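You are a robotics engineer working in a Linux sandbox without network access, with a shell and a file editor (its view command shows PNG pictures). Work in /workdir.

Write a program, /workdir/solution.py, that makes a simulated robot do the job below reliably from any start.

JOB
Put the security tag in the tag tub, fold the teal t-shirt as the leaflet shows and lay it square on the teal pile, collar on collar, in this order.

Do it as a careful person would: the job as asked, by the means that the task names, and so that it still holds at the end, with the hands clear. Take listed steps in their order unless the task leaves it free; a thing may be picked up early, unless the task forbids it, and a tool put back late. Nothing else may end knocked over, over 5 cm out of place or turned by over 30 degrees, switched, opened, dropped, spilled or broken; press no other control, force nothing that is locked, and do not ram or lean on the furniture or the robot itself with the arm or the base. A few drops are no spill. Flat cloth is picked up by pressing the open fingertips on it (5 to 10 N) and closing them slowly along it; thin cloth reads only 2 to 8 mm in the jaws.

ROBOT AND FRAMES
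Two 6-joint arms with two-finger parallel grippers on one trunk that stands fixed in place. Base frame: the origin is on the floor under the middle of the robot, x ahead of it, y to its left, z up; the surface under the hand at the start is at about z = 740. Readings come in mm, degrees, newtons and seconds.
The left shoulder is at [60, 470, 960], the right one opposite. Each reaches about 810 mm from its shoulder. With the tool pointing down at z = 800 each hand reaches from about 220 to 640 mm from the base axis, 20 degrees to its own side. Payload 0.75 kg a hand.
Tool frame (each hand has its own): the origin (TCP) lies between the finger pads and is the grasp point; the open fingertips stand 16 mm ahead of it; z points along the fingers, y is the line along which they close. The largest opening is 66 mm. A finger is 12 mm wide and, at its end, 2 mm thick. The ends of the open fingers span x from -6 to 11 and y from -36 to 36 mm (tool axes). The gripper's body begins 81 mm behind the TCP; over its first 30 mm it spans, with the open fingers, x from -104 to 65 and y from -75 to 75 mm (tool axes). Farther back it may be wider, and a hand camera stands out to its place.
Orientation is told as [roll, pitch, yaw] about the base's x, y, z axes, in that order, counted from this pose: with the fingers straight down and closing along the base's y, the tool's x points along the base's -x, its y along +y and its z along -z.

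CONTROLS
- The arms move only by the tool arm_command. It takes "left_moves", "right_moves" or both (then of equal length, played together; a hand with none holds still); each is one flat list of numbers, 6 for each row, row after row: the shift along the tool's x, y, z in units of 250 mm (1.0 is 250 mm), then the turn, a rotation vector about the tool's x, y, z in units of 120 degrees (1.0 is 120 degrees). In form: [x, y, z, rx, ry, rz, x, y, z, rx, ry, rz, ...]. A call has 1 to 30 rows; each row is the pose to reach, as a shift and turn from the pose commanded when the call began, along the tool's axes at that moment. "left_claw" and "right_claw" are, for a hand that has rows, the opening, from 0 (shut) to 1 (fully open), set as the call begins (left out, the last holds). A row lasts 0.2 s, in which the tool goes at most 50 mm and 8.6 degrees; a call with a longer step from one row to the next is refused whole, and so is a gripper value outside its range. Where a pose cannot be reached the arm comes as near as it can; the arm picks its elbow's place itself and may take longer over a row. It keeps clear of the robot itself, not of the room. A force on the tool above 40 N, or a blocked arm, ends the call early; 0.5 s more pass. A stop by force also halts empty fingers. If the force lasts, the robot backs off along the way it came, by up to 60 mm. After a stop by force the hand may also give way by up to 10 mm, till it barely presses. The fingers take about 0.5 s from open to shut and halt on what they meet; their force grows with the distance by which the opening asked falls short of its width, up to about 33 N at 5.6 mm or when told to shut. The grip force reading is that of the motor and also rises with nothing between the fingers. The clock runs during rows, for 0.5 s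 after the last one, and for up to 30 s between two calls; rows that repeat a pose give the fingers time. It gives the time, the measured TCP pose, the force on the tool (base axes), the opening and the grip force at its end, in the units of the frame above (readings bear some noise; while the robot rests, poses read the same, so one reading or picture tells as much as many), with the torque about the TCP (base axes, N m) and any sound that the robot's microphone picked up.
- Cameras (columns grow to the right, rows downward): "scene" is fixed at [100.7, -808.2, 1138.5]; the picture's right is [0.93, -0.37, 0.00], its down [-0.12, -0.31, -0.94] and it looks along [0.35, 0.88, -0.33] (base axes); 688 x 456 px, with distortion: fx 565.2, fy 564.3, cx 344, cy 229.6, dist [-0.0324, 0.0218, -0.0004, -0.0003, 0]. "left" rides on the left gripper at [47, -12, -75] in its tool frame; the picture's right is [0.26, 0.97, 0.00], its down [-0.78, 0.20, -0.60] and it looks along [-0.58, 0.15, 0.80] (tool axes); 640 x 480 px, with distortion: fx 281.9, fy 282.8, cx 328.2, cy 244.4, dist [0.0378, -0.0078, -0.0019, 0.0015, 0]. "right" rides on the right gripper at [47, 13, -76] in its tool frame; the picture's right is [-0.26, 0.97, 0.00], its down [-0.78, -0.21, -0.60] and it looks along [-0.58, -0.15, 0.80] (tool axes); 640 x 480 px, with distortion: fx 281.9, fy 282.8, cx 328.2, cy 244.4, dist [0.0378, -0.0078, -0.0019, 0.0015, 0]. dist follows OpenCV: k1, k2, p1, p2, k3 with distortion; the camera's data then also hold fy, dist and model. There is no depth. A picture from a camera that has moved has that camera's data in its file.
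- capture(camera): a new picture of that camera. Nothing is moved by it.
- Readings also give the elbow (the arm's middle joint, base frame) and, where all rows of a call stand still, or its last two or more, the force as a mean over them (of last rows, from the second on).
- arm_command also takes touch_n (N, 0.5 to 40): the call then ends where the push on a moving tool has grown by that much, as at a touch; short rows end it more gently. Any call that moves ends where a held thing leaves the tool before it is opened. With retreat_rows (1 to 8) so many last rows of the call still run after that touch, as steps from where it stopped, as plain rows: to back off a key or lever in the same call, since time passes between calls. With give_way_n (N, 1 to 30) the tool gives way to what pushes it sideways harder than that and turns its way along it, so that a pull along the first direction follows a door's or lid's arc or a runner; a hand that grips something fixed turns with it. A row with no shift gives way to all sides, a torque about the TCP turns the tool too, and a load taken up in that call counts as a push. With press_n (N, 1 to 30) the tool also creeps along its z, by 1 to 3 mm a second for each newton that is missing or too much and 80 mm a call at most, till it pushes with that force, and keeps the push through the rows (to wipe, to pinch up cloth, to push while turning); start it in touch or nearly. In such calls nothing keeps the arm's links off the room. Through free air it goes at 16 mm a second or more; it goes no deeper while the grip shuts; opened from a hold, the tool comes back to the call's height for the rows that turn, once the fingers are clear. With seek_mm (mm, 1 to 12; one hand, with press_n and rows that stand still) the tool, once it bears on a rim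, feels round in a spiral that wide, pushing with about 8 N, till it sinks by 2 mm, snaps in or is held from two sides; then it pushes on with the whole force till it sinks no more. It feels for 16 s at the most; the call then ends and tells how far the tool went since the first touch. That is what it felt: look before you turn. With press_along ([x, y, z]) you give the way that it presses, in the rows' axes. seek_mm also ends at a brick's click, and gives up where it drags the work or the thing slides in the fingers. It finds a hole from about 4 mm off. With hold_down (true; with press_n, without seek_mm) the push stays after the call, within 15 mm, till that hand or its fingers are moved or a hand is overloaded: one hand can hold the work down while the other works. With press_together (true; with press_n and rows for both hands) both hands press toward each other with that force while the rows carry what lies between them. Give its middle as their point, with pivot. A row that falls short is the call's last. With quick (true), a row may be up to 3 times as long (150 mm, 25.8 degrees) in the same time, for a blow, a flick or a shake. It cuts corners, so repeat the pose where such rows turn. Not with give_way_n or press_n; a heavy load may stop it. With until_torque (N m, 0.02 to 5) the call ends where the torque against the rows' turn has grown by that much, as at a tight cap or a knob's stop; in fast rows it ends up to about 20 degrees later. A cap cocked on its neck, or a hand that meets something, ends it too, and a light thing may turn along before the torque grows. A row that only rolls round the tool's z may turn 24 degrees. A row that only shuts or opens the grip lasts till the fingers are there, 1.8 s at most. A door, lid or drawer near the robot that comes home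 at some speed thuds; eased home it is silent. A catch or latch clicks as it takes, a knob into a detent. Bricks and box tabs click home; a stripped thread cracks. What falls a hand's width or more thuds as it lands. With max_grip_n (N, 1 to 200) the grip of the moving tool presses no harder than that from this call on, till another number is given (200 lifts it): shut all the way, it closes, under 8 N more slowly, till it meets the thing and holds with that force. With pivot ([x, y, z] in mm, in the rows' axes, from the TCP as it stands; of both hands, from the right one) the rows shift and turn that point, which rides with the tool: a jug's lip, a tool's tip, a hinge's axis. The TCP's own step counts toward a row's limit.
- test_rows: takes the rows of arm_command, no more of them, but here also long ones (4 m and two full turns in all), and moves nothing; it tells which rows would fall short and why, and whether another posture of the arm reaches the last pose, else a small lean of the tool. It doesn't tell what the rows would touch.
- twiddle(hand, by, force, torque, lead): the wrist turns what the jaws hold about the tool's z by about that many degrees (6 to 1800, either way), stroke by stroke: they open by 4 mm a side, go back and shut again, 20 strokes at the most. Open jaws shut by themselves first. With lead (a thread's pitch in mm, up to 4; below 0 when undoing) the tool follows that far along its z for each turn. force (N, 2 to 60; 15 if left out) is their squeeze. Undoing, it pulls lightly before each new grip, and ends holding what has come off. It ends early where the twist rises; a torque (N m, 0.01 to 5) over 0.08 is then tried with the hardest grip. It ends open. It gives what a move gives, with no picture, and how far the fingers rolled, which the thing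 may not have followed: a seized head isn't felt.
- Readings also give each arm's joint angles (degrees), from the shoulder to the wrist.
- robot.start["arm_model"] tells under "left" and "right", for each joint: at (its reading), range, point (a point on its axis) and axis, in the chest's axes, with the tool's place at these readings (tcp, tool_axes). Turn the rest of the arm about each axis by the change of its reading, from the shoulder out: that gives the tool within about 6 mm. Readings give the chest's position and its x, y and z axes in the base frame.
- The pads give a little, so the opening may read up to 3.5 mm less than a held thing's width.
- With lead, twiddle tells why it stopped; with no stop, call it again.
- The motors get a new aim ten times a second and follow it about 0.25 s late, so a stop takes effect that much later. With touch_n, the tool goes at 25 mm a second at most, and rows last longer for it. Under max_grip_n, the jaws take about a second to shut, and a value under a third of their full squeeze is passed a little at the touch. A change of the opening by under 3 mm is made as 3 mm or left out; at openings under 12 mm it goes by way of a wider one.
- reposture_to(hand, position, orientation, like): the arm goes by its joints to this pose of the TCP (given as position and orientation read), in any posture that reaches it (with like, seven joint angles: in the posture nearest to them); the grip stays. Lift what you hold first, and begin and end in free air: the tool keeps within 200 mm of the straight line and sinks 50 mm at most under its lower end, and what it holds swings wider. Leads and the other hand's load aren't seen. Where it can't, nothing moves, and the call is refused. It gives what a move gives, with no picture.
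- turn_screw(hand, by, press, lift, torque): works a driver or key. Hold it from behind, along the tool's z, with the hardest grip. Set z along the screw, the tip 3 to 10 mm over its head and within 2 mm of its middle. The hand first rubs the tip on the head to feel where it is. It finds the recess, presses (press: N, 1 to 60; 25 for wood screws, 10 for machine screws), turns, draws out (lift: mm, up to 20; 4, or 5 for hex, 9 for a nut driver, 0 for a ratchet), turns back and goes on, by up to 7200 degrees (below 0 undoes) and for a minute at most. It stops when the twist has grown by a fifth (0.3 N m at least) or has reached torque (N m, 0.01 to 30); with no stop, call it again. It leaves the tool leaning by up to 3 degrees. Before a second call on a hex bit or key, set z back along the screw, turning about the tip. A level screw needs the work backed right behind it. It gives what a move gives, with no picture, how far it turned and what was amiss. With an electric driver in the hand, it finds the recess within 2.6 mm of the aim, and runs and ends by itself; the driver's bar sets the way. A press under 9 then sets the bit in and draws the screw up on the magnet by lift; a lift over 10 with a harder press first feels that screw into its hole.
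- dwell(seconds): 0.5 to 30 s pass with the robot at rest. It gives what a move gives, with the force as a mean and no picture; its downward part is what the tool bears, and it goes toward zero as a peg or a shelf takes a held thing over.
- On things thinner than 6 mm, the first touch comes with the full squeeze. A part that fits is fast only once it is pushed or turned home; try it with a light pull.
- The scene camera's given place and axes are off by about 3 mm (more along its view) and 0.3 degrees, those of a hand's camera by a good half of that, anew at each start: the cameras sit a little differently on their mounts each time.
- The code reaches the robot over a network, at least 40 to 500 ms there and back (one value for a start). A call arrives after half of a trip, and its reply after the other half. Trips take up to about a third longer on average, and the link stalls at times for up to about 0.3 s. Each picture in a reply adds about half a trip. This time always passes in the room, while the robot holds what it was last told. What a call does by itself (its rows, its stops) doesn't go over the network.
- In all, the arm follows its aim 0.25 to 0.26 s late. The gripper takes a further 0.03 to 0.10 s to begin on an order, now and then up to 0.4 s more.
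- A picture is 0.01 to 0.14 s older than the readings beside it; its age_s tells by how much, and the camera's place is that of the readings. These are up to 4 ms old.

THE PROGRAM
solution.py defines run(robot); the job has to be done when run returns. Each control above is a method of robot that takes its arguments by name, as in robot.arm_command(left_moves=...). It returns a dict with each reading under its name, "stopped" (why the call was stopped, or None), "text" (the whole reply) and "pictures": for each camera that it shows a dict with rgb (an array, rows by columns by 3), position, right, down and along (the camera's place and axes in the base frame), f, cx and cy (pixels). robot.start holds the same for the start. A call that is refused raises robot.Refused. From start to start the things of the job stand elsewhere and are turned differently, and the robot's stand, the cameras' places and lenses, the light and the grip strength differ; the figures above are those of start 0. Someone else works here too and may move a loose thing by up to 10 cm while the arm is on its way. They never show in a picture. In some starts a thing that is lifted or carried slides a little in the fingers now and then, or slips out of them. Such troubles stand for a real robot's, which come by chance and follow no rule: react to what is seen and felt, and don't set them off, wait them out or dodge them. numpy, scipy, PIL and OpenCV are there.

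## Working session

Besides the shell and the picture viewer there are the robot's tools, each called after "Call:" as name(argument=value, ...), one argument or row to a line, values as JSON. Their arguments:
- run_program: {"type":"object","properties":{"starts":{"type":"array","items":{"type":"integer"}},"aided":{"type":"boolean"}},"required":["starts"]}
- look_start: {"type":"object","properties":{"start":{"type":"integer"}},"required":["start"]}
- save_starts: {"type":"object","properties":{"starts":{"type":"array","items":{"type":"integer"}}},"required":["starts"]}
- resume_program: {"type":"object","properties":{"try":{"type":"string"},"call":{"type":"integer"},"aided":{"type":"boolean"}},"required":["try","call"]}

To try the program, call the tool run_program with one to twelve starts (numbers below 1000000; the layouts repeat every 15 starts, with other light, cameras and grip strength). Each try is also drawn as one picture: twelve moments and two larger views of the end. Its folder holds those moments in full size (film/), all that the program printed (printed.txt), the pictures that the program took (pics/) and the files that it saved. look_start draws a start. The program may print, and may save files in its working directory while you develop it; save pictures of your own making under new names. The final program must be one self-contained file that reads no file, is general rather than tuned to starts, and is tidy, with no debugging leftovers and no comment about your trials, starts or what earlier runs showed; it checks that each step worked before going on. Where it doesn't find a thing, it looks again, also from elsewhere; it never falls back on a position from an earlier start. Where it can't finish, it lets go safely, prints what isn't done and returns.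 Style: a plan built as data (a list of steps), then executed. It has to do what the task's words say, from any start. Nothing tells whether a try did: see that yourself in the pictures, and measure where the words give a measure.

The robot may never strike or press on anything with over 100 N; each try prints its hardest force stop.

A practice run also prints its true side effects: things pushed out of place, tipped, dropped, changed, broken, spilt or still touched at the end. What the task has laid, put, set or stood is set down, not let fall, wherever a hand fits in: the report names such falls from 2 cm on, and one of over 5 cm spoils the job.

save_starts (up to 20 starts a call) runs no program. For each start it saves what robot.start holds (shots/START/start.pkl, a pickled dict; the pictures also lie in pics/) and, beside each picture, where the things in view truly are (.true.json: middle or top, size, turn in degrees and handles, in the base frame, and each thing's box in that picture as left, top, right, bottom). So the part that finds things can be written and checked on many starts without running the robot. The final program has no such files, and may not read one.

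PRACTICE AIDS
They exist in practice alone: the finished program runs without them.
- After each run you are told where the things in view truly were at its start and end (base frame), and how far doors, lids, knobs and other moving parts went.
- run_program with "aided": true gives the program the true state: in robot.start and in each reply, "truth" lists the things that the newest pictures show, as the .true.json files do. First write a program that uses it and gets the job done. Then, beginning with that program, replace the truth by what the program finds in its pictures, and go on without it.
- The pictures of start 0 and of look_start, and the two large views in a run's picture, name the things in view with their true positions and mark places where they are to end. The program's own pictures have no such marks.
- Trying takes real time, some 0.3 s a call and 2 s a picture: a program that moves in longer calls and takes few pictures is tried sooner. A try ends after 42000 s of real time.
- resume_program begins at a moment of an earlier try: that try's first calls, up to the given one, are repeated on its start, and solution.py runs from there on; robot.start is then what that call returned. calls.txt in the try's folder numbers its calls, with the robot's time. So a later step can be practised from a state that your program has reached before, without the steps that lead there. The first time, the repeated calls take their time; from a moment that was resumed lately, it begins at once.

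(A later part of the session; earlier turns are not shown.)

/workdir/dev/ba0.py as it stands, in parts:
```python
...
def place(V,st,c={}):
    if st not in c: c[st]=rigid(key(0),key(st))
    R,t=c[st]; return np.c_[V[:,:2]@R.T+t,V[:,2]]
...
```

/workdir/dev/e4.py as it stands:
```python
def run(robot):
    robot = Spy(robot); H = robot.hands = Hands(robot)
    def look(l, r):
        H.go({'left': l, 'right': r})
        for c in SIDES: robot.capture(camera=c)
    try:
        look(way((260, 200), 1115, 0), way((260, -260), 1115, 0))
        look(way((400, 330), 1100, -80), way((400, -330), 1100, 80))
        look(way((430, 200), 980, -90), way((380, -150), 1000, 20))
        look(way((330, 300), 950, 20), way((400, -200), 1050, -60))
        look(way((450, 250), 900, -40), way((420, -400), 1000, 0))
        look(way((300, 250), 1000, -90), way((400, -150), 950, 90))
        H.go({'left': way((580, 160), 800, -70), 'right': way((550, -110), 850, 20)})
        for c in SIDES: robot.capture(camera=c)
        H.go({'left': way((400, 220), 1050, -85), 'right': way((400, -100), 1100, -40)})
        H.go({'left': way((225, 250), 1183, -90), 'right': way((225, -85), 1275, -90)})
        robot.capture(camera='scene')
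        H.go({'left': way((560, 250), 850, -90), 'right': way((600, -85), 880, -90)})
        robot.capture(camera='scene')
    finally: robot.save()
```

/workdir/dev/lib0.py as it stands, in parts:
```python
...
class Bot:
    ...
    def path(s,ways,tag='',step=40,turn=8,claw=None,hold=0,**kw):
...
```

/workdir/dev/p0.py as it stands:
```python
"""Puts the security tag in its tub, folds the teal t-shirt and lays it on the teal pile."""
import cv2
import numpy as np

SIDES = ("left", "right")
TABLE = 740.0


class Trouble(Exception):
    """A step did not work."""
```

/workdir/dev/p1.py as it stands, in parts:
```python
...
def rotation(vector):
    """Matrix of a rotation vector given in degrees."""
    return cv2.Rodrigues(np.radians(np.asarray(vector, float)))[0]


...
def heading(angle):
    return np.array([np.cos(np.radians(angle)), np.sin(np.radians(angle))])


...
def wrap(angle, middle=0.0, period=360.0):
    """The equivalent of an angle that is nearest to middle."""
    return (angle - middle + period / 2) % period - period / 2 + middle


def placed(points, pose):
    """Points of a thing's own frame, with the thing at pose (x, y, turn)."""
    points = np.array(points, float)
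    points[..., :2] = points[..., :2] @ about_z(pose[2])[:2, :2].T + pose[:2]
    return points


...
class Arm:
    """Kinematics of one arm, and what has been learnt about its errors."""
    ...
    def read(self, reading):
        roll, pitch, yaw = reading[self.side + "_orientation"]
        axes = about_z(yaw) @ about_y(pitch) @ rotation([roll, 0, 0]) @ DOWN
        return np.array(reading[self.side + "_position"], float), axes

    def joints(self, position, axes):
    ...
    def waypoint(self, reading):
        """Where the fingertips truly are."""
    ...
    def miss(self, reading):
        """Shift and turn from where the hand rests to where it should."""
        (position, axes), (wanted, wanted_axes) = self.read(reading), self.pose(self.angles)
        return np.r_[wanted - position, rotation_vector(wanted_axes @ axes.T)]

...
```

```bash
cd /workdir; grep -v -E "capture|SHIRT" runs/005_start0/notes.txt | cut -c1-120; cat > dev/lag2.py <<'E'
import sys,pickle,glob,numpy as np
sys.path.insert(0,'/workdir'); import solution as S
np.set_printoptions(precision=2,suppress=True,linewidth=200)
rows=[]
for f in sorted(glob.glob(f'runs/{sys.argv[1]}_*/log.pkl')):
    L=pickle.load(open(f,'rb'))
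    for h in S.SIDES:
        a=S.Arm(h,L[0]); E=[];P=[];M=[]
        for d in L:
            if h+'_dbg' in d:
                g=d[h+'_dbg']; E.append(a.joints(*a.read(d))-g['angles']); P.append(g['play']); a.angles=g['angles']; M.append(a.miss(d)[:3])
        E=np.array(E);P=np.array(P);M=np.array(M)
        o=np.array([np.linalg.lstsq(np.c_[P[:,j],np.ones(len(P))],E[:,j],rcond=None)[0] for j in range(6)])
        print(f[8:16],h[0],'over',o[:,0],'bias',o[:,1],'res',(E-P*o[:,0]-o[:,1]).std(0),'miss',M.mean(0).round(1),M.std(0).round(1))
E
python dev/lag2.py 005
```

```text
  1 t=1.9 w=1 l n=6 at=[ 259.6  199.5 1113.4   -0.4    0.2    0.2] miss=[0.5 0.6 1.6] F=[-4.3  7.  -6.3] g=66.0 gf=0.0 
  1 t=1.9 w=1 r n=6 at=[ 258.6 -260.3 1114.8    0.1    0.2    0.2] miss=[1.5 0.4 0.2] F=[4.2 6.2 5.9] g=66.0 gf=0.0 
  4 t=6.1 w=9 l n=13 at=[ 400.1  329.6 1099.   -79.9   -0.1   -0. ] miss=[-0.1  0.4  1. ] F=[-8.8  2.7 -6.7] g=66.0 gf=0
  4 t=6.1 w=9 r n=13 at=[ 399.1 -330.8 1098.6   79.8   -0.3    0.8] miss=[0.8 1.  1.4] F=[-8.8 -3.  -6.8] g=66.0 gf=0.1 
  7 t=9.8 w=16 l n=10 at=[431.  199.9 978.9 -90.1   0.    0.3] miss=[-1.   0.2  1.1] F=[-8.4  6.3 -2. ] g=66.0 gf=0.1 
  7 t=9.8 w=16 r n=10 at=[ 380.  -150.6 1000.7   20.1   -0.2    0.3] miss=[-0.1  0.7 -0.7] F=[-6.8 -9.2 -2.9] g=66.0 gf=
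 10 t=14.8 w=24 l n=17 at=[330.5 299.7 948.1  19.6   0.2   0.2] miss=[-0.4  0.4  1.9] F=[ 7.2 -4.5  0.5] g=66.0 gf=0.1 
 10 t=14.8 w=24 r n=17 at=[ 399.6 -199.8 1047.4  -59.8   -0.5    0.3] miss=[ 0.3 -0.1  2.6] F=[ 0.5  1.2 -4.8] g=66.0 gf
 13 t=18.4 w=32 l n=10 at=[448.8 249.6 899.5 -40.   -0.2   0.1] miss=[1.1 0.4 0.5] F=[-9.2  4.6 -0.1] g=66.0 gf=0.1 
 13 t=18.4 w=32 r n=10 at=[ 418.5 -399.7  996.    -0.4   -0.4    0.8] miss=[ 1.4 -0.1  4. ] F=[10.   2.3  1.8] g=66.0 gf
 16 t=22.9 w=39 l n=14 at=[299.7 250.9 998.9 -89.7   0.1   0.1] miss=[ 0.3 -0.9  1.1] F=[ 6.5 -6.3  1.1] g=66.0 gf=0.0 
 16 t=22.9 w=39 r n=14 at=[ 399.4 -150.2  949.3   90.    -0.4    0. ] miss=[0.5 0.2 0.7] F=[-8.5 -7.9 -3.4] g=66.0 gf=0.
 19 t=26.7 w=47 l n=11 at=[579.6 160.3 796.7 -70.2   1.1  -0.8] miss=[ 0.3 -0.2  3.3] F=[-15.7   8.2   0.5] g=66.0 gf=0.
 19 t=26.7 w=47 r n=11 at=[ 548.9 -108.6  847.9   20.     3.1    2.6] miss=[ 1.  -1.4  2.1] F=[0.4 0.9 2.5] g=66.0 gf=0.
 22 t=30.3 w=55 l n=10 at=[ 401.5  220.8 1046.5  -84.9   -0.5    0.4] miss=[-1.6 -0.7  3.5] F=[10.4 -6.7  3.5] g=66.0 gf
 22 t=30.3 w=55 r n=10 at=[ 401.2  -98.6 1096.1  -39.7    2.9    3.3] miss=[-1.3 -1.5  3.8] F=[ 2.   1.9 -3.2] g=66.0 gf
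 23 t=32.9 w=57 l n=9 at=[ 223.3  249.9 1182.9  -89.9    0.6    0. ] miss=[1.9 0.1 0.1] F=[ 0.9  0.3 -5. ] g=66.0 gf=0.3
 23 t=32.9 w=57 r n=9 at=[ 224.4  -84.8 1272.1  -89.6   10.6   24.3] miss=[ 0.5 -0.3  2.9] F=[3.4 4.1 3.5] g=66.0 gf=0.1
 25 t=37.1 w=62 l n=15 at=[560.1 251.2 848.3 -90.1  -0.2   0.2] miss=[-0.2 -1.1  1.7] F=[-14.2   5.9  -0.4] g=66.0 gf=0.
 25 t=37.1 w=62 r n=15 at=[600.6 -85.8 877.9 -90.1  15.8  11.6] miss=[-0.8  0.8  2. ] F=[-15.1  -9.6  -1. ] g=66.0 gf=0.
_start0/ l over [ 0.06  0.13  0.15 -0.01  0.12 -0.02] bias [-0.1   0.18 -0.02  0.14 -0.03 -0.03] res [0.23 0.4  0.58 0.2  0.4  0.23] miss [ 0.1 -0.1  1.6] [0.9 0.6 1. ]
_start0/ r over [ 6.82e-02  2.43e-01  3.45e-01 -1.95e+13 -2.67e-01 -7.83e-02] bias [-1.19e-01  2.94e-01 -2.10e-01  3.19e+12  2.17e-01 -1.79e-01] res [0.22 0.69 1.32 0.31 0.78 0.12] miss [ 0.4 -0.   1.9] [0.9 0.8 1.4]
_start1/ l over [ 0.06  0.43  0.42 -0.05  0.17 -0.01] bias [-0.04  0.09 -0.14  0.11  0.15 -0.12] res [0.12 0.75 1.69 0.17 0.89 0.18] miss [ 0.3 -0.8  0.2] [1.4 0.8 1.2]
_start1/ r over [ 1.73e-02  9.73e-02 -2.42e-02 -2.69e+13 -6.40e-02 -8.95e-02] bias [-2.47e-02  7.09e-01 -9.38e-01  7.96e+12  5.87e-01 -1.52e-01] res [0.23 1.18 1.99 0.32 1.09 0.17] miss [ 0.3 -0.4  2.4] [1.4 1.2 2.1]
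_start10 l over [-0.06  0.32  0.22  0.01  0.07  0.07] bias [ 0.12 -0.02  0.15 -0.27 -0.05  0.02] res [0.24 0.54 1.06 0.24 0.7  0.16] miss [ 0.6 -0.4  1. ] [1.2 1.3 1. ]
_start10 r over [ 9.10e-02  2.87e-01 -1.16e-01 -3.75e+13 -3.65e-01 -8.38e-02] bias [ 6.01e-02  4.75e-01 -6.14e-01  3.51e+12  3.99e-01 -7.66e-02] res [0.26 0.65 1.13 0.3  0.6  0.14] miss [ 0.3 -0.5  1.8] [1.1 1.  2. ]
_start12 l over [-0.08  0.56  0.8   0.11  0.42 -0.04] bias [ 0.13  0.45 -0.52 -0.36  0.18  0.17] res [0.11 1.06 2.06 0.26 1.2  0.16] miss [0.  0.5 1.4] [1.  1.4 1.4]
_start12 r over [ 8.83e-02  1.31e-01  7.28e-01 -3.18e+13 -5.74e-02 -8.29e-02] bias [-5.83e-02  9.10e-01 -1.07e+00 -1.39e+13  8.06e-01 -1.19e-01] res [0.22 1.24 2.11 0.29 1.18 0.25] miss [-0.1 -0.3  2.3] [1.8 0.8 2.3]
_start13 l over [-0.18  0.24  0.18  0.02  0.38 -0.08] bias [ 0.12 -0.06 -0.04 -0.21 -0.07  0.13] res [0.19 0.57 1.37 0.23 0.84 0.24] miss [ 0.4 -0.3 -0.2] [1.1 2.1 2.2]
_start13 r over [ 1.24e-01  4.22e-01  3.57e-01 -2.31e+13 -3.23e-01  1.92e-02] bias [ 1.71e-02  6.61e-01 -7.48e-01  1.56e+12  5.22e-01 -2.22e-01] res [0.26 0.89 1.76 0.26 1.   0.22] miss [ 0.1 -0.5  2.1] [1.5 1.  1.7]
_start14 l over [ 0.04  0.24  0.26  0.01  0.05 -0.03] bias [-0.11  0.13  0.07  0.28  0.05 -0.1 ] res [0.17 0.62 1.03 0.17 0.75 0.23] miss [ 0.3 -0.6  2. ] [0.9 0.9 2.1]
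_start14 r over [ 1.24e-01 -2.26e-02  3.92e-02 -2.88e+13  3.21e-02  1.74e-01] bias [-2.38e-01  4.36e-01 -5.82e-01 -1.27e+13  5.05e-01 -2.92e-01] res [0.38 1.03 1.96 0.31 1.05 0.32] miss [0.6 0.5 1.6] [2.2 1.8 2.3]
_start2/ l over [-0.02  0.12 -0.04 -0.03  0.04 -0.09] bias [ 0.08  0.07  0.03 -0.1   0.05  0.07] res [0.17 0.29 0.34 0.24 0.18 0.19] miss [ 0.4 -0.5  1.2] [0.9 1.2 1. ]
_start2/ r over [ 9.06e-02  2.11e-01  2.37e-01 -2.42e+13  8.85e-02 -1.06e-02] bias [-2.16e-01  4.37e-01 -1.22e-01 -1.14e+13  8.95e-02 -2.44e-01] res [0.26 0.93 1.2  0.31 0.57 0.23] miss [ 0.1 -0.   3.5] [1.5 1.1 4.1]
_start3/ l over [ 0.02  0.27  0.44 -0.04  0.18 -0.01] bias [-0.12  0.21 -0.1   0.1   0.09 -0.08] res [0.16 0.47 1.31 0.19 0.83 0.06] miss [0.1 0.2 0.8] [1.1 0.7 2.3]
_start3/ r over [ 1.05e-01  2.03e-01  1.06e-01 -2.87e+13 -2.80e-01  1.33e-02] bias [-2.12e-01  3.00e-01 -1.28e-01 -1.48e+11  1.73e-01 -2.05e-01] res [0.23 0.65 0.82 0.31 0.45 0.2 ] miss [0.6 0.4 2.6] [1.4 1.2 2.8]
_start5/ l over [-0.07  0.23  0.1   0.03  0.21 -0.12] bias [-0.06  0.14 -0.03 -0.07  0.04 -0.14] res [0.19 0.47 0.73 0.22 0.53 0.19] miss [0.7 0.2 1.3] [1.2 1.4 1.4]
_start5/ r over [ 5.41e-02  2.29e-01  7.17e-01 -2.63e+13 -8.12e-02 -4.08e-02] bias [-8.89e-02  3.73e-01 -3.62e-01 -4.88e+12  3.65e-01 -2.09e-01] res [0.18 0.78 1.51 0.27 0.87 0.19] miss [ 0.6 -0.3  1.3] [1.2 1.3 2.5]
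_start6/ l over [-0.02  0.36  0.42 -0.01  0.35 -0.07] bias [-0.12  0.29 -0.35 -0.02  0.2  -0.23] res [0.12 0.89 1.8  0.2  0.94 0.2 ] miss [0.7 0.6 0.7] [0.9 1.3 0.9]
_start6/ r over [ 1.17e-01 -8.39e-03  6.70e-01 -1.93e+13 -8.87e-02 -4.66e-02] bias [-7.91e-03  8.22e-01 -1.04e+00 -8.17e+11  7.08e-01 -8.43e-02] res [0.13 1.23 2.09 0.2  1.19 0.16] miss [ 0.4 -0.8  2.1] [1.5 1.4 2.3]
_start7/ l over [0.03 0.29 0.41 0.03 0.12 0.02] bias [-0.02  0.22 -0.06  0.07  0.13 -0.07] res [0.11 0.4  1.02 0.17 0.68 0.24] miss [-0.  -0.3  1.1] [0.9 0.7 1.5]
_start7/ r over [ 1.31e-01  1.92e-01  2.77e-01 -3.16e+13 -3.49e-01 -1.31e-01] bias [-6.24e-02  2.17e-01 -3.73e-02 -1.32e+13  1.68e-01 -1.38e-01] res [0.18 0.68 1.17 0.32 0.64 0.12] miss [0.7 0.2 2.1] [0.9 0.6 1.8]
_start8/ l over [0.03 0.33 0.24 0.   0.21 0.21] bias [ 0.01  0.24 -0.13  0.01  0.05 -0.13] res [0.32 0.63 1.14 0.29 0.64 0.21] miss [ 0.  -0.4  1.5] [1.4 1.  1.3]
_start8/ r over [ 1.13e-01 -2.69e-02  7.30e-01 -1.35e+13  1.42e-01 -1.47e-01] bias [-6.73e-02  5.83e-01 -4.55e-01 -4.96e+12  4.58e-01 -1.04e-01] res [0.17 0.81 1.21 0.21 0.78 0.24] miss [ 0.6 -0.9  2.4] [0.9 1.3 1.7]
```

```bash
cd /workdir; cat > dev/p2.py <<'E'


# ---------------------------------------------------------------- seeing

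class View:
    """One picture, sorted into the colours of the table and of the things on it."""

    def __init__(self, picture, mount, arm=None, reading=None):
        self.mount, self.arm = mount, arm
        self.position = np.array(picture["position"], float)
        self.axes = np.array([picture["right"], picture["down"], picture["along"]], float).T
        self.matrix = np.array([[picture["f"], 0, picture["cx"]], [0, picture["fy"], picture["cy"]], [0, 0, 1]])
        self.distortion = np.array(picture["dist"], float)
        self.angles = arm.joints(*arm.read(reading)) if arm else None
        self.found = {}
        image = np.log(cv2.GaussianBlur(picture["rgb"].astype(np.float32), (0, 0), 0.8) + 6)
        red, green, blue = np.moveaxis(image, 2, 0)
        brown = (red - green > 0.08) & (red - green < 0.45) & (green - blue > 0) & (green - blue < 0.45) & (red > 4.5)
        brown &= np.abs(red - 2 * green + blue) < 0.2
        red, green, blue = np.moveaxis(image - (np.median(image[brown], axis=0) if brown.any() else 0), 2, 0)
        cool, yellow = (green + blue) / 2 - red, green - blue
        self.levels = {"teal": cool, "yellow": yellow, "white": cool}
        masks = {"table": (np.abs(cool) < 0.16) & (np.abs(yellow) < 0.17) & (green > -0.75),
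                 "teal": (cool > 0.6) & (yellow < 0) & (yellow > -0.5) & (green > -0.8),
                 "yellow": (yellow > 0.35) & (green - red > -0.15) & (green - red < 0.25) & (green > -0.6),
                 "white": (cool > 0.19) & (cool < 0.6) & (yellow < -0.08) & (green > -0.5),
                 "pale": (cool > 0.15) & (cool < 0.6) & (green > 0.15),
                 "orange": (cool < -0.1) & (red > 0)}
        self.masks = {name: cv2.morphologyEx(mask.astype(np.uint8), cv2.MORPH_OPEN, np.ones((3, 3)))
                      for name, mask in masks.items()}

    def frame(self):
        """The camera's place and axes, corrected by the calibration."""
        position, axes = self.position + self.axes @ self.mount[:3], self.axes @ rotation(self.mount[3:])
        if self.arm is None:
            return position, axes
        (read, read_axes), (true, true_axes) = self.arm.pose(self.angles), self.arm.pose(self.angles + self.arm.offsets)
        turn = true_axes @ read_axes.T
        return true + turn @ (position - read), turn @ axes

    def sample(self, name, points):
        """A colour's mask at points of the room; 0 outside the picture."""
        position, axes = self.frame()
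        x, y, z = np.moveaxis((points - position) @ axes, -1, 0)
        x, y = x / np.maximum(z, 1), y / np.maximum(z, 1)
        square = np.minimum(x * x + y * y, 3)
        k1, k2, p1, p2, _ = self.distortion
        scale = 1 + k1 * square + k2 * square ** 2
        column = self.matrix[0, 0] * (x * scale + 2 * p1 * x * y + p2 * (square + 2 * x * x)) + self.matrix[0, 2]
        row = self.matrix[1, 1] * (y * scale + 2 * p2 * x * y + p1 * (square + 2 * y * y)) + self.matrix[1, 2]
        return pick(self.masks[name], np.stack([column, row], -1)).astype(np.float32)

    def edges(self, colour):
        """Where a colour borders on the table: rays (x/z, y/z) and outward directions."""
        if colour not in self.found:
            mask, level = self.masks[colour], self.levels[colour]
            contours = cv2.findContours(mask, cv2.RETR_LIST, cv2.CHAIN_APPROX_NONE)[0]
            spots = np.vstack([c[::4, 0] for c in contours if len(c) > 16] + [[[0, 0]]])
            soft = cv2.GaussianBlur(mask.astype(np.float32), (0, 0), 2.0)
            outward = -np.stack([cv2.Sobel(soft, cv2.CV_32F, *d)[spots[:, 1], spots[:, 0]] for d in ((1, 0), (0, 1))], 1)
            outward /= np.linalg.norm(outward, axis=1, keepdims=True) + 1e-9
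            across = spots[:, None] + outward[:, None] * np.arange(-2.5, 6.6, 0.5)[:, None]
            clean = (pick(mask, across[:, :1]) * pick(self.masks["table"], across[:, -3:])).all(axis=1)
            profile = pick(np.exp(-level), across, cv2.INTER_LINEAR)
            inside = np.clip((profile - profile[:, -1:]) / (profile[:, :1] - profile[:, -1:] + 1e-6), 0, 1)
            pixels = spots + outward * (inside.sum(axis=1, keepdims=True) / 2 - 2.75)
            rays = cv2.undistortPoints(pixels[:, None], self.matrix, self.distortion)[:, 0]
            self.found[colour] = rays[clean], outward[clean]
        return self.found[colour]


def pick(image, pixels, mode=cv2.INTER_NEAREST):
    pixels = np.clip(pixels, -9, 9999).astype(np.float32)
    return cv2.remap(image, pixels[..., 0], pixels[..., 1], mode)


class Shape:
    """A thing's model: flat outline or convex solid, at a pose that the pictures refine."""

    def __init__(self, colour, points, pose, solid=True, play=()):
        """play: (shifts of the points for one unit, likely units) for each way the shape may vary."""
        self.colour, self.base, self.solid = colour, np.array(points, float), solid
        self.modes = np.array([mode for mode, _ in play]).reshape(len(play), *self.base.shape)
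        self.values = np.r_[pose, np.zeros(len(play))]
        self.spread = np.r_[60, 60, 25, [spread for _, spread in play]]
        self.support = 0.0

    @property
    def pose(self):
        return self.values[:3]

    def own_points(self):
        return self.base + np.tensordot(self.values[3:], self.modes, 1)

    def points(self):
        return placed(self.own_points(), self.pose)

    def match(self, view, limit):
        """Pairs a view's edges with sides of the silhouette: rays, ends of the sides, and noise."""
        position, axes = view.frame()
        seen = (self.points() - position) @ axes
        ahead = np.flatnonzero(seen[:, 2] > 15)
        flat = seen[:, :2] / np.maximum(seen[:, 2:], 15)
        if self.solid and len(ahead) > 2:
            first = ahead[cv2.convexHull(flat[ahead].astype(np.float32), clockwise=True, returnPoints=False).ravel()]
            second = np.roll(first, -1)
        else:
            first = ahead[np.isin((ahead + 1) % len(seen), ahead)]
            second = (first + 1) % len(seen)
        rays, outward = view.edges(self.colour)
        if not len(first) or not len(rays):
            return rays[:0], first[:0], second[:0], np.zeros(0)
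        side = flat[second] - flat[first]
        length = np.linalg.norm(side, axis=1) + 1e-9
        to = rays[:, None] - flat[first]
        share = np.clip((to * side).sum(axis=2) / length ** 2, 0, 1)
        depth = 1 / ((1 - share) / seen[first, 2] + share / seen[second, 2])
        gap = np.linalg.norm(to - share[..., None] * side, axis=2) * depth
        gap[outward @ (side[:, ::-1] * [-1, 1]).T < 0.7 * length] = np.inf
        index, nearest = np.arange(len(rays)), gap.argmin(axis=1)
        keep = gap[index, nearest] < limit
        noise = np.hypot(0.7 / view.matrix[0, 0], 1.5 / depth[index, nearest])
        return rays[keep], first[nearest][keep], second[nearest][keep], noise[keep]


def fit(shapes, views, calibration=(), limits=(45, 30, 20, 12, 8, 6, 5)):
    """Fits shapes, and the given calibration values, to the edges in the views.

    calibration lists (array, likely size); the arrays are changed in place.
    """
    blocks = [(shape.values, shape.spread) for shape in shapes] + list(calibration)
    spread = np.concatenate([s for _, s in blocks])
    expected = np.concatenate([np.r_[shape.pose, np.zeros(len(shape.modes))] for shape in shapes]
                              + [np.zeros(len(array)) for array, _ in calibration])

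    def errors(pairs):
        frames = {view: view.frame() for view in views}
        points = {shape: shape.points() for shape in shapes}
        found = []
        for (shape, view), (rays, first, second, noise) in pairs.items():
            seen = (points[shape] - frames[view][0]) @ frames[view][1]
            plane = np.cross(seen[first], seen[second])
            found.append(((plane[:, :2] * rays).sum(axis=1) + plane[:, 2]) / np.hypot(*plane[:, :2].T) / noise)
        return np.concatenate(found)

    for limit in limits:
        pairs = {(shape, view): shape.match(view, limit) for shape in shapes for view in views}
        error, slopes = errors(pairs), []
        for array, _ in blocks:
            for k in range(len(array)):
                array[k] += 0.01
                slopes.append((errors(pairs) - error) / 0.01)
                array[k] -= 0.01
        slopes, now, change = np.array(slopes).T, np.concatenate([a for a, _ in blocks]), np.zeros(len(spread))
        for _ in range(4):
            weighted = slopes.T * 0.15 / ((limit / 5) ** 2 + (error + slopes @ change) ** 2)
            change = np.linalg.solve(weighted @ slopes + np.diag(spread ** -2.0),
                                     (expected - now) / spread ** 2 - weighted @ error)
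        for array, _ in blocks:
            array += change[:len(array)]
            change = change[len(array):]
    for shape in shapes:
        shape.support = sum(len(shape.match(view, limits[-1])[0]) for view in views)


CELL = 4.0
MAP_CORNER = np.array([120.0, -760.0])
MAP = np.stack(np.meshgrid(np.arange(120, 860, CELL), np.arange(-760, 760, CELL)), -1)


def evidence(views, colour, z):
    """A map of the table at height z: near 1 where the views show a colour, near -1 for bare table."""
    points = np.dstack([MAP, np.full(MAP.shape[:2], z)])
    present, absent = (sum(view.sample(name, points) for view in views) for name in (colour, "table"))
    return (present - absent) / (present + absent + 0.5)


def footprint(points, margin=0.0, corner=MAP_CORNER, size=MAP.shape[:2], solid=False):
    """The cells of a map that an outline covers."""
    cells = np.zeros(size, np.uint8)
    outline = np.round((np.asarray(points)[:, :2] - corner) / CELL * 16).astype(np.int32)
    outline = cv2.convexHull(outline) if solid else outline
    cv2.fillPoly(cells, [outline], 1, shift=4)
    if margin:
        cv2.polylines(cells, [outline], True, 1, int(2 * margin / CELL), shift=4)
    return cells.astype(np.float32)


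def search(chart, points, turns, solid=True):
    """The pose at which an outline best fits a map, and a score of 1 for a full fit."""
    half = int(np.linalg.norm(np.asarray(points)[:, :2], axis=1).max() / CELL) + 9
    best = np.zeros(3), -1.0
    for turn in turns:
        inner, near, outer = (footprint(placed(points, [0, 0, turn]), margin, -half * CELL, (2 * half + 1,) * 2, solid)
                              for margin in (0, 10, 26))
        pattern = inner / inner.sum() - (outer - near) / (outer - near).sum()
        _, score, _, cell = cv2.minMaxLoc(cv2.filter2D(chart, -1, pattern / 2, borderType=cv2.BORDER_CONSTANT))
        if score > best[1]:
            best = np.r_[MAP_CORNER + CELL * np.array(cell), turn], score
    return best


def rounded_box(length, width, radius, levels):
    """Points on a box with round corners; levels lists (z, inset)."""
    return np.array([[*(np.sign(heading(corner + 45)) * (np.array([length, width]) / 2 - radius - inset)
                        + radius * heading(corner + turn)), z]
                     for z, inset in levels for corner in (0, 90, 180, 270) for turn in (0, 45, 90)])


def stretches(points, spread):
    """Play in a shape's length and width, in mm."""
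    return [(np.outer(np.sign(points[:, axis]) / 2, np.eye(3)[axis]), spread) for axis in (0, 1)]
E
cat > dev/tpl.py <<'E'
import sys; sys.path.insert(0,'/workdir')
import numpy as np, solution as S
V=np.array([[533,389.4,742],[604.9,304.5,742],[660.7,209.9,742],[668.9,205.1,742],[661.3,168,742],[665.1,146.8,742],[671.2,110.7,742],[690,96,742],[684.6,97.3,742],[658.7,-6.8,742],[609.6,-125.2,742],[517.4,-82,742],[522.9,-46.4,742],[497.2,-44.8,749],[385.4,111.9,750],[277.9,262.7,750],[295.1,306.2,746],[369.7,274.1,744],[475.7,288,742],[454.7,321.1,742],[593,162,747],[666,147,742],[294,305,745],[618,-115,743],[543,382,741]])
o=(V[0]+V[10])/2; o[2]=0
print(o,S.placed(V-o,[0,0,-8.5]).round(0).astype(int).tolist())
E
cat dev/p0.py dev/p1.py dev/p2.py dev/spy.py dev/e4.py > solution.py; python dev/tpl.py
```

```text
[571.3 132.1   0. ] [[0, 260, 742], [59, 166, 742], [100, 64, 742], [107, 58, 742], [94, 22, 742], [95, 1, 742], [96, -36, 742], [112, -53, 742], [107, -51, 742], [66, -150, 742], [0, -260, 742], [-85, -204, 742], [-74, -169, 742], [-99, -164, 749], [-187, 7, 750], [-271, 173, 750], [-247, 213, 746], [-178, 170, 744], [-72, 168, 742], [-87, 204, 742], [26, 26, 747], [96, 1, 742], [-249, 212, 745], [10, -251, 743], [9, 251, 741]]
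```

```bash
cd /workdir; cat > dev/p3.py <<'E'


# ---------------------------------------------------------------- the things

# The shirt's own frame: x toward the collar, the origin midway between the tips of the sleeves.
# It comes face up, with the hem thrown slantwise over the chest.
RUMPLED = [(-86, 204, 742), (-72, 169, 742), (-125, 169, 743), (-178, 170, 744), (-247, 213, 746), (-271, 173, 750),
           (-229, 90, 750), (-187, 7, 750), (-143, -79, 750), (-99, -164, 749), (-74, -169, 742), (-86, -204, 742),
           (0, -260, 742), (33, -205, 742), (66, -150, 742), (107, -53, 742), (96, -36, 742), (95, 0, 742),
           (96, 36, 742), (107, 53, 742), (66, 150, 742), (33, 205, 742), (0, 260, 742)]
THROWN_CORNER = (26, 26, 747)
PILE = rounded_box(229, 189, 14, [(745, 0), (793, 0), (801, 12)])
TUB = rounded_box(130, 80, 8, [(741, 5), (780, 0)])
TAG = np.vstack([rounded_box(60, 22, 6, [(741, 0), (750, 0)]), rounded_box(24, 24, 11, [(752, 0), (763, 4)]) + [18, 0, 0]])
E
cat dev/p0.py dev/p1.py dev/p2.py dev/p3.py dev/spy.py dev/e4.py > solution.py
cat > dev/off.py <<'E'
import sys,pickle,glob,numpy as np,cv2,time,json
sys.path.insert(0,'/workdir'); import solution as S
np.set_printoptions(precision=1,suppress=True,linewidth=200)
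def load(run,st):
    L=pickle.load(open(f'/workdir/runs/{run:03d}_start{st}/log.pkl','rb'))
    for d in L:
        for p in d.get('pictures',{}).values():
            if isinstance(p['rgb'],bytes): p['rgb']=cv2.imdecode(np.frombuffer(p['rgb'],np.uint8),1)
    return L
def views(L,arms=None,mounts=None):
    arms=arms or {h:S.Arm(h,L[0]) for h in S.SIDES}; mounts=mounts or {c:np.zeros(6) for c in ('left','right','scene')}; V=[]
    for d in L:
        if 'left_position' in d: last=d
        for c,p in d.get('pictures',{}).items():
            v=S.View(p,mounts[c],arms.get(c),last); v.cam=c; v.rgb=p['rgb']; v.n=d.get('n',0); v.pic=p; V.append(v)
    return arms,mounts,V
def truth(st): return json.load(open(f'/workdir/shots/{st%15}/pics/000_scene.true.json'))['things']
def rigid(A,B):
    a,b=A-A.mean(0),B-B.mean(0); th=np.arctan2((a[:,0]*b[:,1]-a[:,1]*b[:,0]).sum(),(a*b).sum())
    R=np.array([[np.cos(th),-np.sin(th)],[np.sin(th),np.cos(th)]]); return np.r_[B.mean(0)-R@A.mean(0),np.degrees(th)]
def shirt_pose(T):
    t=[t for t in T if 'own_corners' in t][0]
    return rigid(np.array([[26,26],[10,-251],[9,251],[96,1.]]),np.array(t['own_corners'][1:]+[t['neck']])[:,:2])
def draw(v,shapes,cols=('teal',),limit=8):
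    im=v.rgb[:,:,::-1].copy(); pos,ax=v.frame()
    def px(P): return cv2.projectPoints(np.asarray(P,float).reshape(-1,3),np.zeros(3),np.zeros(3),v.matrix,v.distortion)[0][:,0]
    for c in cols:
        r,_=v.edges(c)
        if len(r):
            for q in px(np.c_[r,np.ones(len(r))]): cv2.circle(im,tuple(int(x) for x in q),1,(255,0,0),-1)
    for s in shapes:
        seen=(s.points()-pos)@ax; ok=(seen[:,2]>15)&(np.abs(seen[:,:2]).max(1)<1.6*seen[:,2])
        if ok.sum()<3: continue
        q=px(seen[ok]).astype(np.int32)
        cv2.polylines(im,[cv2.convexHull(q) if s.solid else q],True,(0,0,255),1)
    return im if v.cam=='scene' else im[::-1,::-1]
def sheet(ims,cols=4,W=400,f='/workdir/dev/z.png'):
    ims=[cv2.resize(np.ascontiguousarray(i),(W,W*3//4),interpolation=cv2.INTER_AREA) for i in ims]
    while len(ims)%cols: ims.append(ims[0]*0)
    cv2.imwrite(f,np.vstack([np.hstack(ims[i:i+cols]) for i in range(0,len(ims),cols)]))
E
cat > dev/c1.py <<'E'
from off import *
for st in [int(x) for x in sys.argv[1:]]:
    L=load(5,st); t0=time.time(); arms,mounts,V=views(L); V=V[:17]; T=L[0]['truth']+L[-1]['truth']
    U=V[:3+2*3]
    pose,score=S.search(S.evidence(U,'teal',744),S.RUMPLED,range(-180,180,5),False)
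    sh=S.Shape('teal',S.RUMPLED,pose,False)
    cal=[(arms[h].offsets,np.full(6,3.)) for h in S.SIDES]+[(mounts[c],np.array([1.7]*3+[.17]*3)*(1.8 if c=='scene' else 1)) for c in mounts]
    S.fit([sh],U,cal,(70,50,35,25,15,10))
    ch=S.evidence(U,'teal',780)*(1-S.footprint(sh.points(),20))
    pp,ps=S.search(ch,S.PILE,range(-90,90,6)); pile=S.Shape('teal',S.PILE,pp)
    tp,ts=S.search(S.evidence(U,'yellow',760),S.TUB,range(-90,90,10)); tub=S.Shape('yellow',S.TUB,tp)
    gp,gs=S.search(S.evidence(U,'white',750),S.TAG,range(-90,90,15)); tag=S.Shape('white',S.TAG,gp)
    S.fit([sh,pile,tub,tag],U,cal,(25,15,10,7,5))
    def tr(n): t=[t for t in T if t['name']==n and 'centre' in t]; t=max(t,key=lambda t:t['centre'][2]); return np.r_[t['centre'][:2],t['yaw']+(90 if 'fold' in n else 0)]
    def df(a,b): d=a-b; d[2]=S.wrap(d[2],0,180); return d
    print(st,f'{time.time()-t0:.1f}s',np.round([score,ps,ts,gs],2).tolist(),'shirt',df(sh.pose,shirt_pose(T)),'pile',df(pile.pose,tr('folded teal t-shirt')),'tub',df(tub.pose,tr('tag tub')),'tag',df(tag.pose,tr('security tag')),[s.support for s in (sh,pile,tub,tag)])
    o={h:arms[h].offsets.copy() for h in S.SIDES}; tip=lambda: np.r_[arms['left'].waypoint(L[19])[:3],arms['right'].waypoint(L[19])[:3]]-np.r_[sh.pose[:2],0,sh.pose[:2],0]; a=tip()
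    S.fit([sh,pile,tub,tag],V,cal,(25,15,10,7,5))
    print('     all: shirt',df(sh.pose,shirt_pose(T)),'L',arms['left'].offsets,'R',arms['right'].offsets,'dtip',tip()-a)
sheet([draw(v,[sh,pile,tub,tag],('teal','yellow','white')) for v in V[:16]])
E
cd dev; python c1.py 1 2 3 5 6 7 8 10 12 13 14 0
```

```text
1 1.7s [0.82, 0.74, 0.76, 0.56] shirt [-0.7  2.9  0.4] pile [-4.8  8.5  1.4] tub [-1.2  8.6 -0.6] tag [0.9 1.4 2.9] [1092, 136, 383, 66]
     all: shirt [ 3.2 -0.7  0.5] L [-0.6 -0.2  0.6  1.3 -1.8 -0.6] R [-1.4  0.6 -0.4  3.4 -0.2 -0.4] dtip [-4.8  0.7 -2.6 -1.9  1.4 -0.4]
2 1.9s [0.77, 0.71, 0.77, 0.67] shirt [-8.  -6.4  0.3] pile [-21.1 -27.1 -86. ] tub [-8.2  0.4  0.1] tag [-7.  -8.1 -1.5] [1243, 139, 373, 46]
     all: shirt [-1.3 -6.4  0.5] L [ 0.5  0.1  0.3 -3.3 -1.3 -0.6] R [ 0.1  1.2 -1.1 -2.9  1.7 -0.3] dtip [-4.3  2.1 -2.9 -1.2 -5.5 -3.5]
3 1.9s [0.82, 0.78, 0.75, 0.73] shirt [-13.5  -1.3   0.4] pile [-13.3   8.5  -1.3] tub [-11.9   3.5   0.2] tag [-11.2  -4.2   1.7] [1145, 267, 284, 84]
     all: shirt [-2.1 -1.4  1. ] L [-0.1  0.8 -0.5 -0.1  1.5 -3. ] R [ 0.2  0.8 -0.7 -0.6  0.7 -3.3] dtip [-8.9  1.6 -6.6 -4.6 -5.4 -3.4]
5 2.0s [0.73, 0.7, 0.66, 0.66] shirt [-17.   -3.2  -0.2] pile [-22.4 -24.2 -85.9] tub [-17.3   6.6  -1.5] tag [-15.8  -4.1   2. ] [1102, 167, 152, 87]
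     all: shirt [-5.9 -3.3  0.9] L [-0.6  0.8 -0.5  0.5  2.8 -4.3] R [ 0.4  0.9 -0.5 -1.3  2.6  0.9] dtip [-9.4  0.2 -5.  -6.1 -1.2 -0.5]
6 2.5s [0.79, 0.74, 0.79, 0.66] shirt [-3.5 -1.9  0.5] pile [-1.4  7.9 -1.1] tub [-1.   4.2 -0.1] tag [-3.9 -3.2  2.2] [1142, 351, 379, 97]
     all: shirt [1.6 0.7 0.9] L [ 1.1 -0.   0.5 -2.5 -0.7  2.8] R [-0.3  1.2 -1.4  0.9 -0.4 -4.2] dtip [-2.3  1.7 -1.3 -2.5 -3.4 -2.6]
7 2.0s [0.67, 0.78, 0.78, 0.71] shirt [-9.7  0.1  0.4] pile [-7.9  7.5 -3.7] tub [-8.2  4.2  0.3] tag [-7.7  0.7  0.4] [1119, 305, 407, 103]
     all: shirt [-4.2 -3.1  0.3] L [-1.9  1.2 -0.7  4.3  0.8 -1.6] R [-0.9  1.3 -0.7  1.7  1.6 -2. ] dtip [-5.   2.4 -4.7 -2.  -0.5 -1.8]
8 2.0s [0.81, 0.77, 0.8, 0.71] shirt [-7.  -1.2  0.6] pile [-5.3  8.6 -2.8] tub [-4.   2.8  0.7] tag [-7.9 -4.9 -1.2] [1212, 283, 349, 85]
     all: shirt [-0.8  0.2  0.8] L [ 1.4 -0.3  0.5 -3.8  0.4 -4.2] R [-0.4  1.3 -0.8  1.1 -0.9 -2. ] dtip [-3.7  1.9 -3.2 -1.2 -5.8 -3.3]
10 1.9s [0.87, 0.67, 0.73, 0.67] shirt [-1.   1.   0.6] pile [-1.1  2.9 -2.2] tub [ 1.2  5.5 -0. ] tag [-2.7 -1.3 -0.4] [1182, 135, 343, 86]
     all: shirt [ 3.  -0.   0.7] L [-0.1  0.3  0.  -0.3 -0.7  0.8] R [ 0.4  0.6 -0.5 -1.1 -0.7 -0.4] dtip [-3.9  0.1 -0.8 -2.4  0.3  0.1]
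12 1.7s [0.81, 0.74, 0.72, 0.7] shirt [ 0.6 -0.3  0.2] pile [  8.7 -18.5 -87.9] tub [-0.3  5.4  0.4] tag [ 0.8 -2.5  0.2] [1284, 103, 294, 96]
     all: shirt [4.1 0.6 0.3] L [-1.5  0.4 -0.1  3.6 -1.  -0.6] R [-0.4  1.  -1.4  1.   0.1 -2.7] dtip [-3.   0.7 -1.4 -1.1 -2.4 -0.7]
13 1.7s [0.76, 0.74, 0.6, 0.72] shirt [-6.5 -0.2  0.6] pile [-7.7  2.5 -1.7] tub [-4.9 -0.8 -1.4] tag [-7.1 -2.1 -1.4] [1080, 232, 143, 125]
     all: shirt [-6.5 -2.4  0.5] L [-1.1  0.7  0.   1.5  1.2 -1. ] R [ 0.5  0.6 -0.6 -0.4  1.6 -4. ] dtip [-2.7 -2.6  0.9  5.2 -5.4 -0.4]
14 1.7s [0.84, 0.8, 0.78, 0.67] shirt [-6.4  1.6  0.6] pile [-2.6  9.1 -0.8] tub [-2.7  6.3  0.9] tag [-7.3 -0.1  0.9] [1022, 300, 235, 89]
     all: shirt [-2.8  0.3  0.7] L [-0.2 -0.2  0.5  0.4  0.2  1.2] R [-0.4  1.5 -2.1  1.7  1.5  0.9] dtip [-3.9 -1.  -1.8 -2.4  1.2  2.3]
0 2.3s [0.87, 0.79, 0.8, 0.62] shirt [-8.6 -3.9  0.6] pile [-9.6  6.  -1.4] tub [-5.8  2.  -0.4] tag [-9.2 -5.6 -0.3] [1102, 221, 419, 81]
     all: shirt [ 0.3 -4.1  0.4] L [ 0.4 -0.2  0.3 -2.1 -1.  -1.5] R [-0.3  1.1 -0.7 -0.1 -0.2 -0.1] dtip [-5.5  3.1 -5.1 -3.6 -4.  -3. ]
```

View /workdir/dev/z.png

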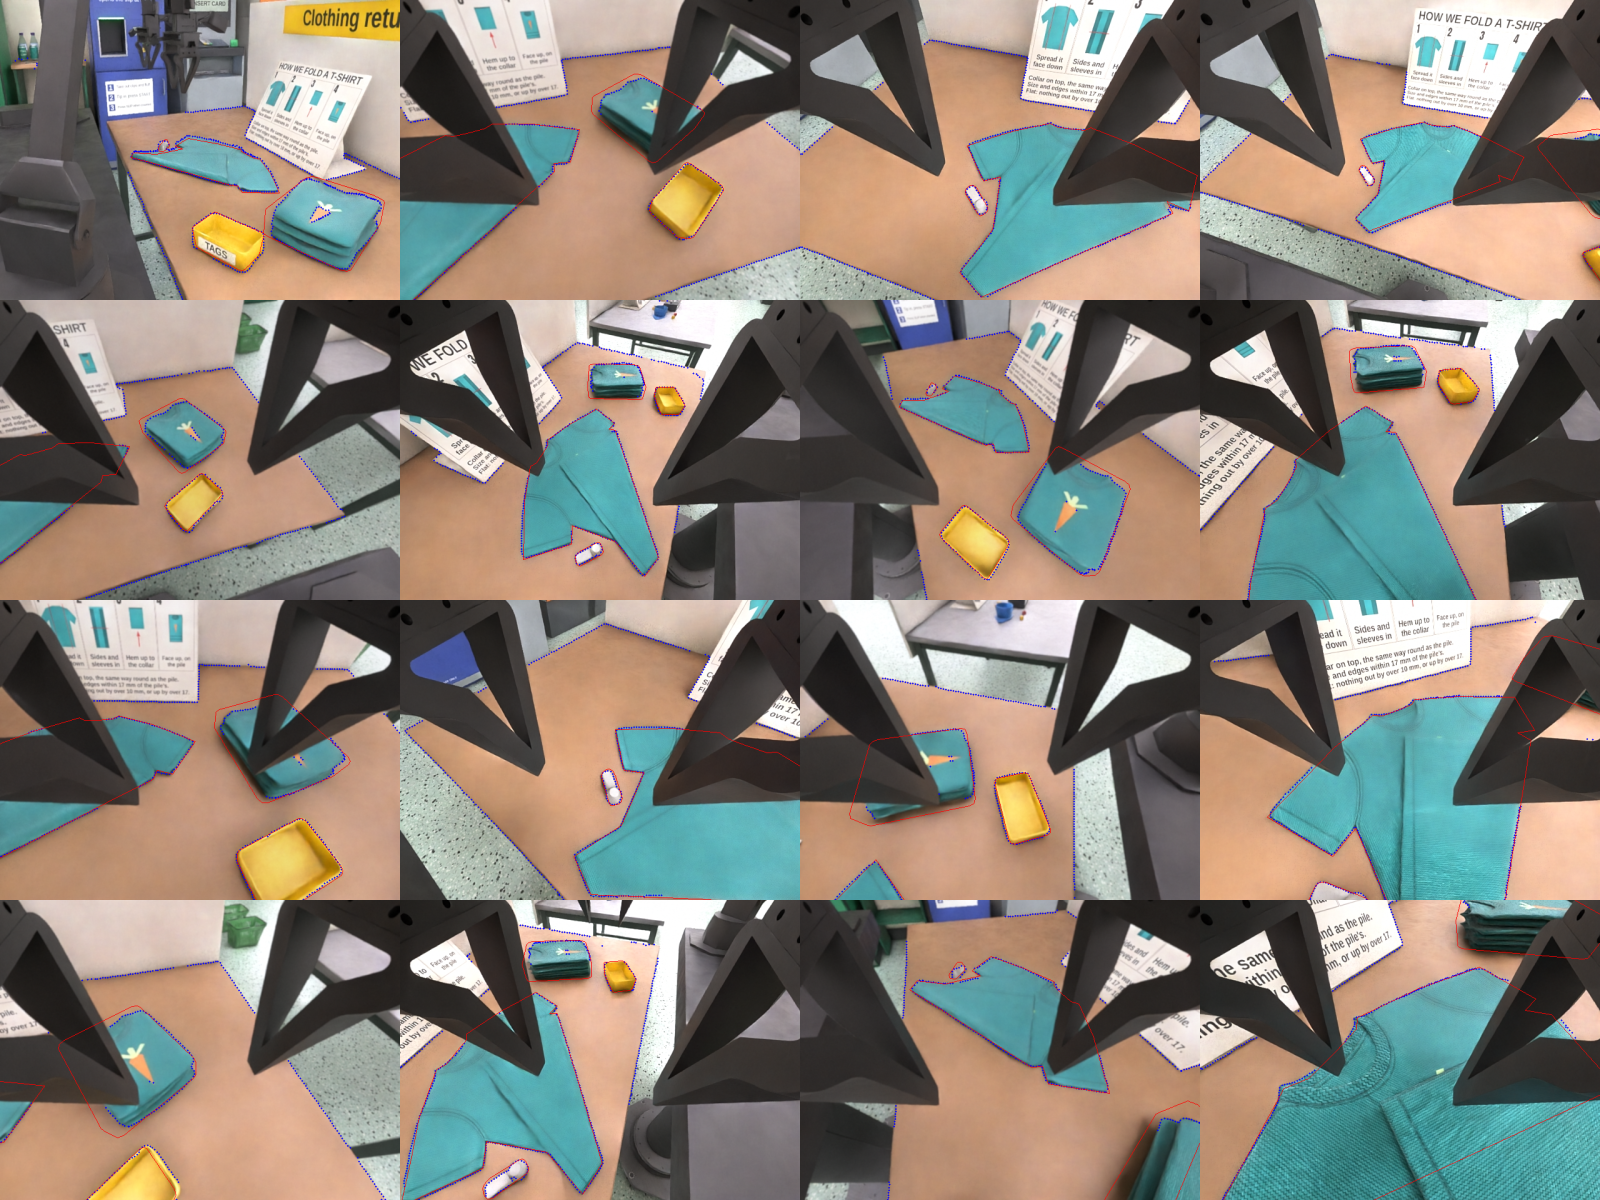

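```bash
cd /workdir/dev; cat > c2.py <<'E'
from off import *
ims=[]
for st,idx in [(0,[6,1]),(8,[6,12]),(3,[6,10]),(6,[0,7])]:
    L=load(5,st); arms,mounts,V=views(L)
    for i in idx:
        v=V[i]; t=[t for t in L[0]['truth']+L[-1]['truth'] if 'folded' in t['name']][0]
        pos,ax=v.frame(); c=(np.array(t['centre'])-pos)@ax; u=(c[:2]/c[2]*v.matrix[0,0]+v.matrix[:2,2]); r=int(190*v.matrix[0,0]/c[2])
        im=cv2.getRectSubPix(v.rgb[:,:,::-1].copy(),(2*r,int(1.5*r)),tuple(u)); im=cv2.resize(im,(400,300),interpolation=cv2.INTER_CUBIC)
        ims.append(im if v.cam=='scene' else im[::-1,::-1])
sheet(ims)
E
python c2.py
```

```text
(no output)
```

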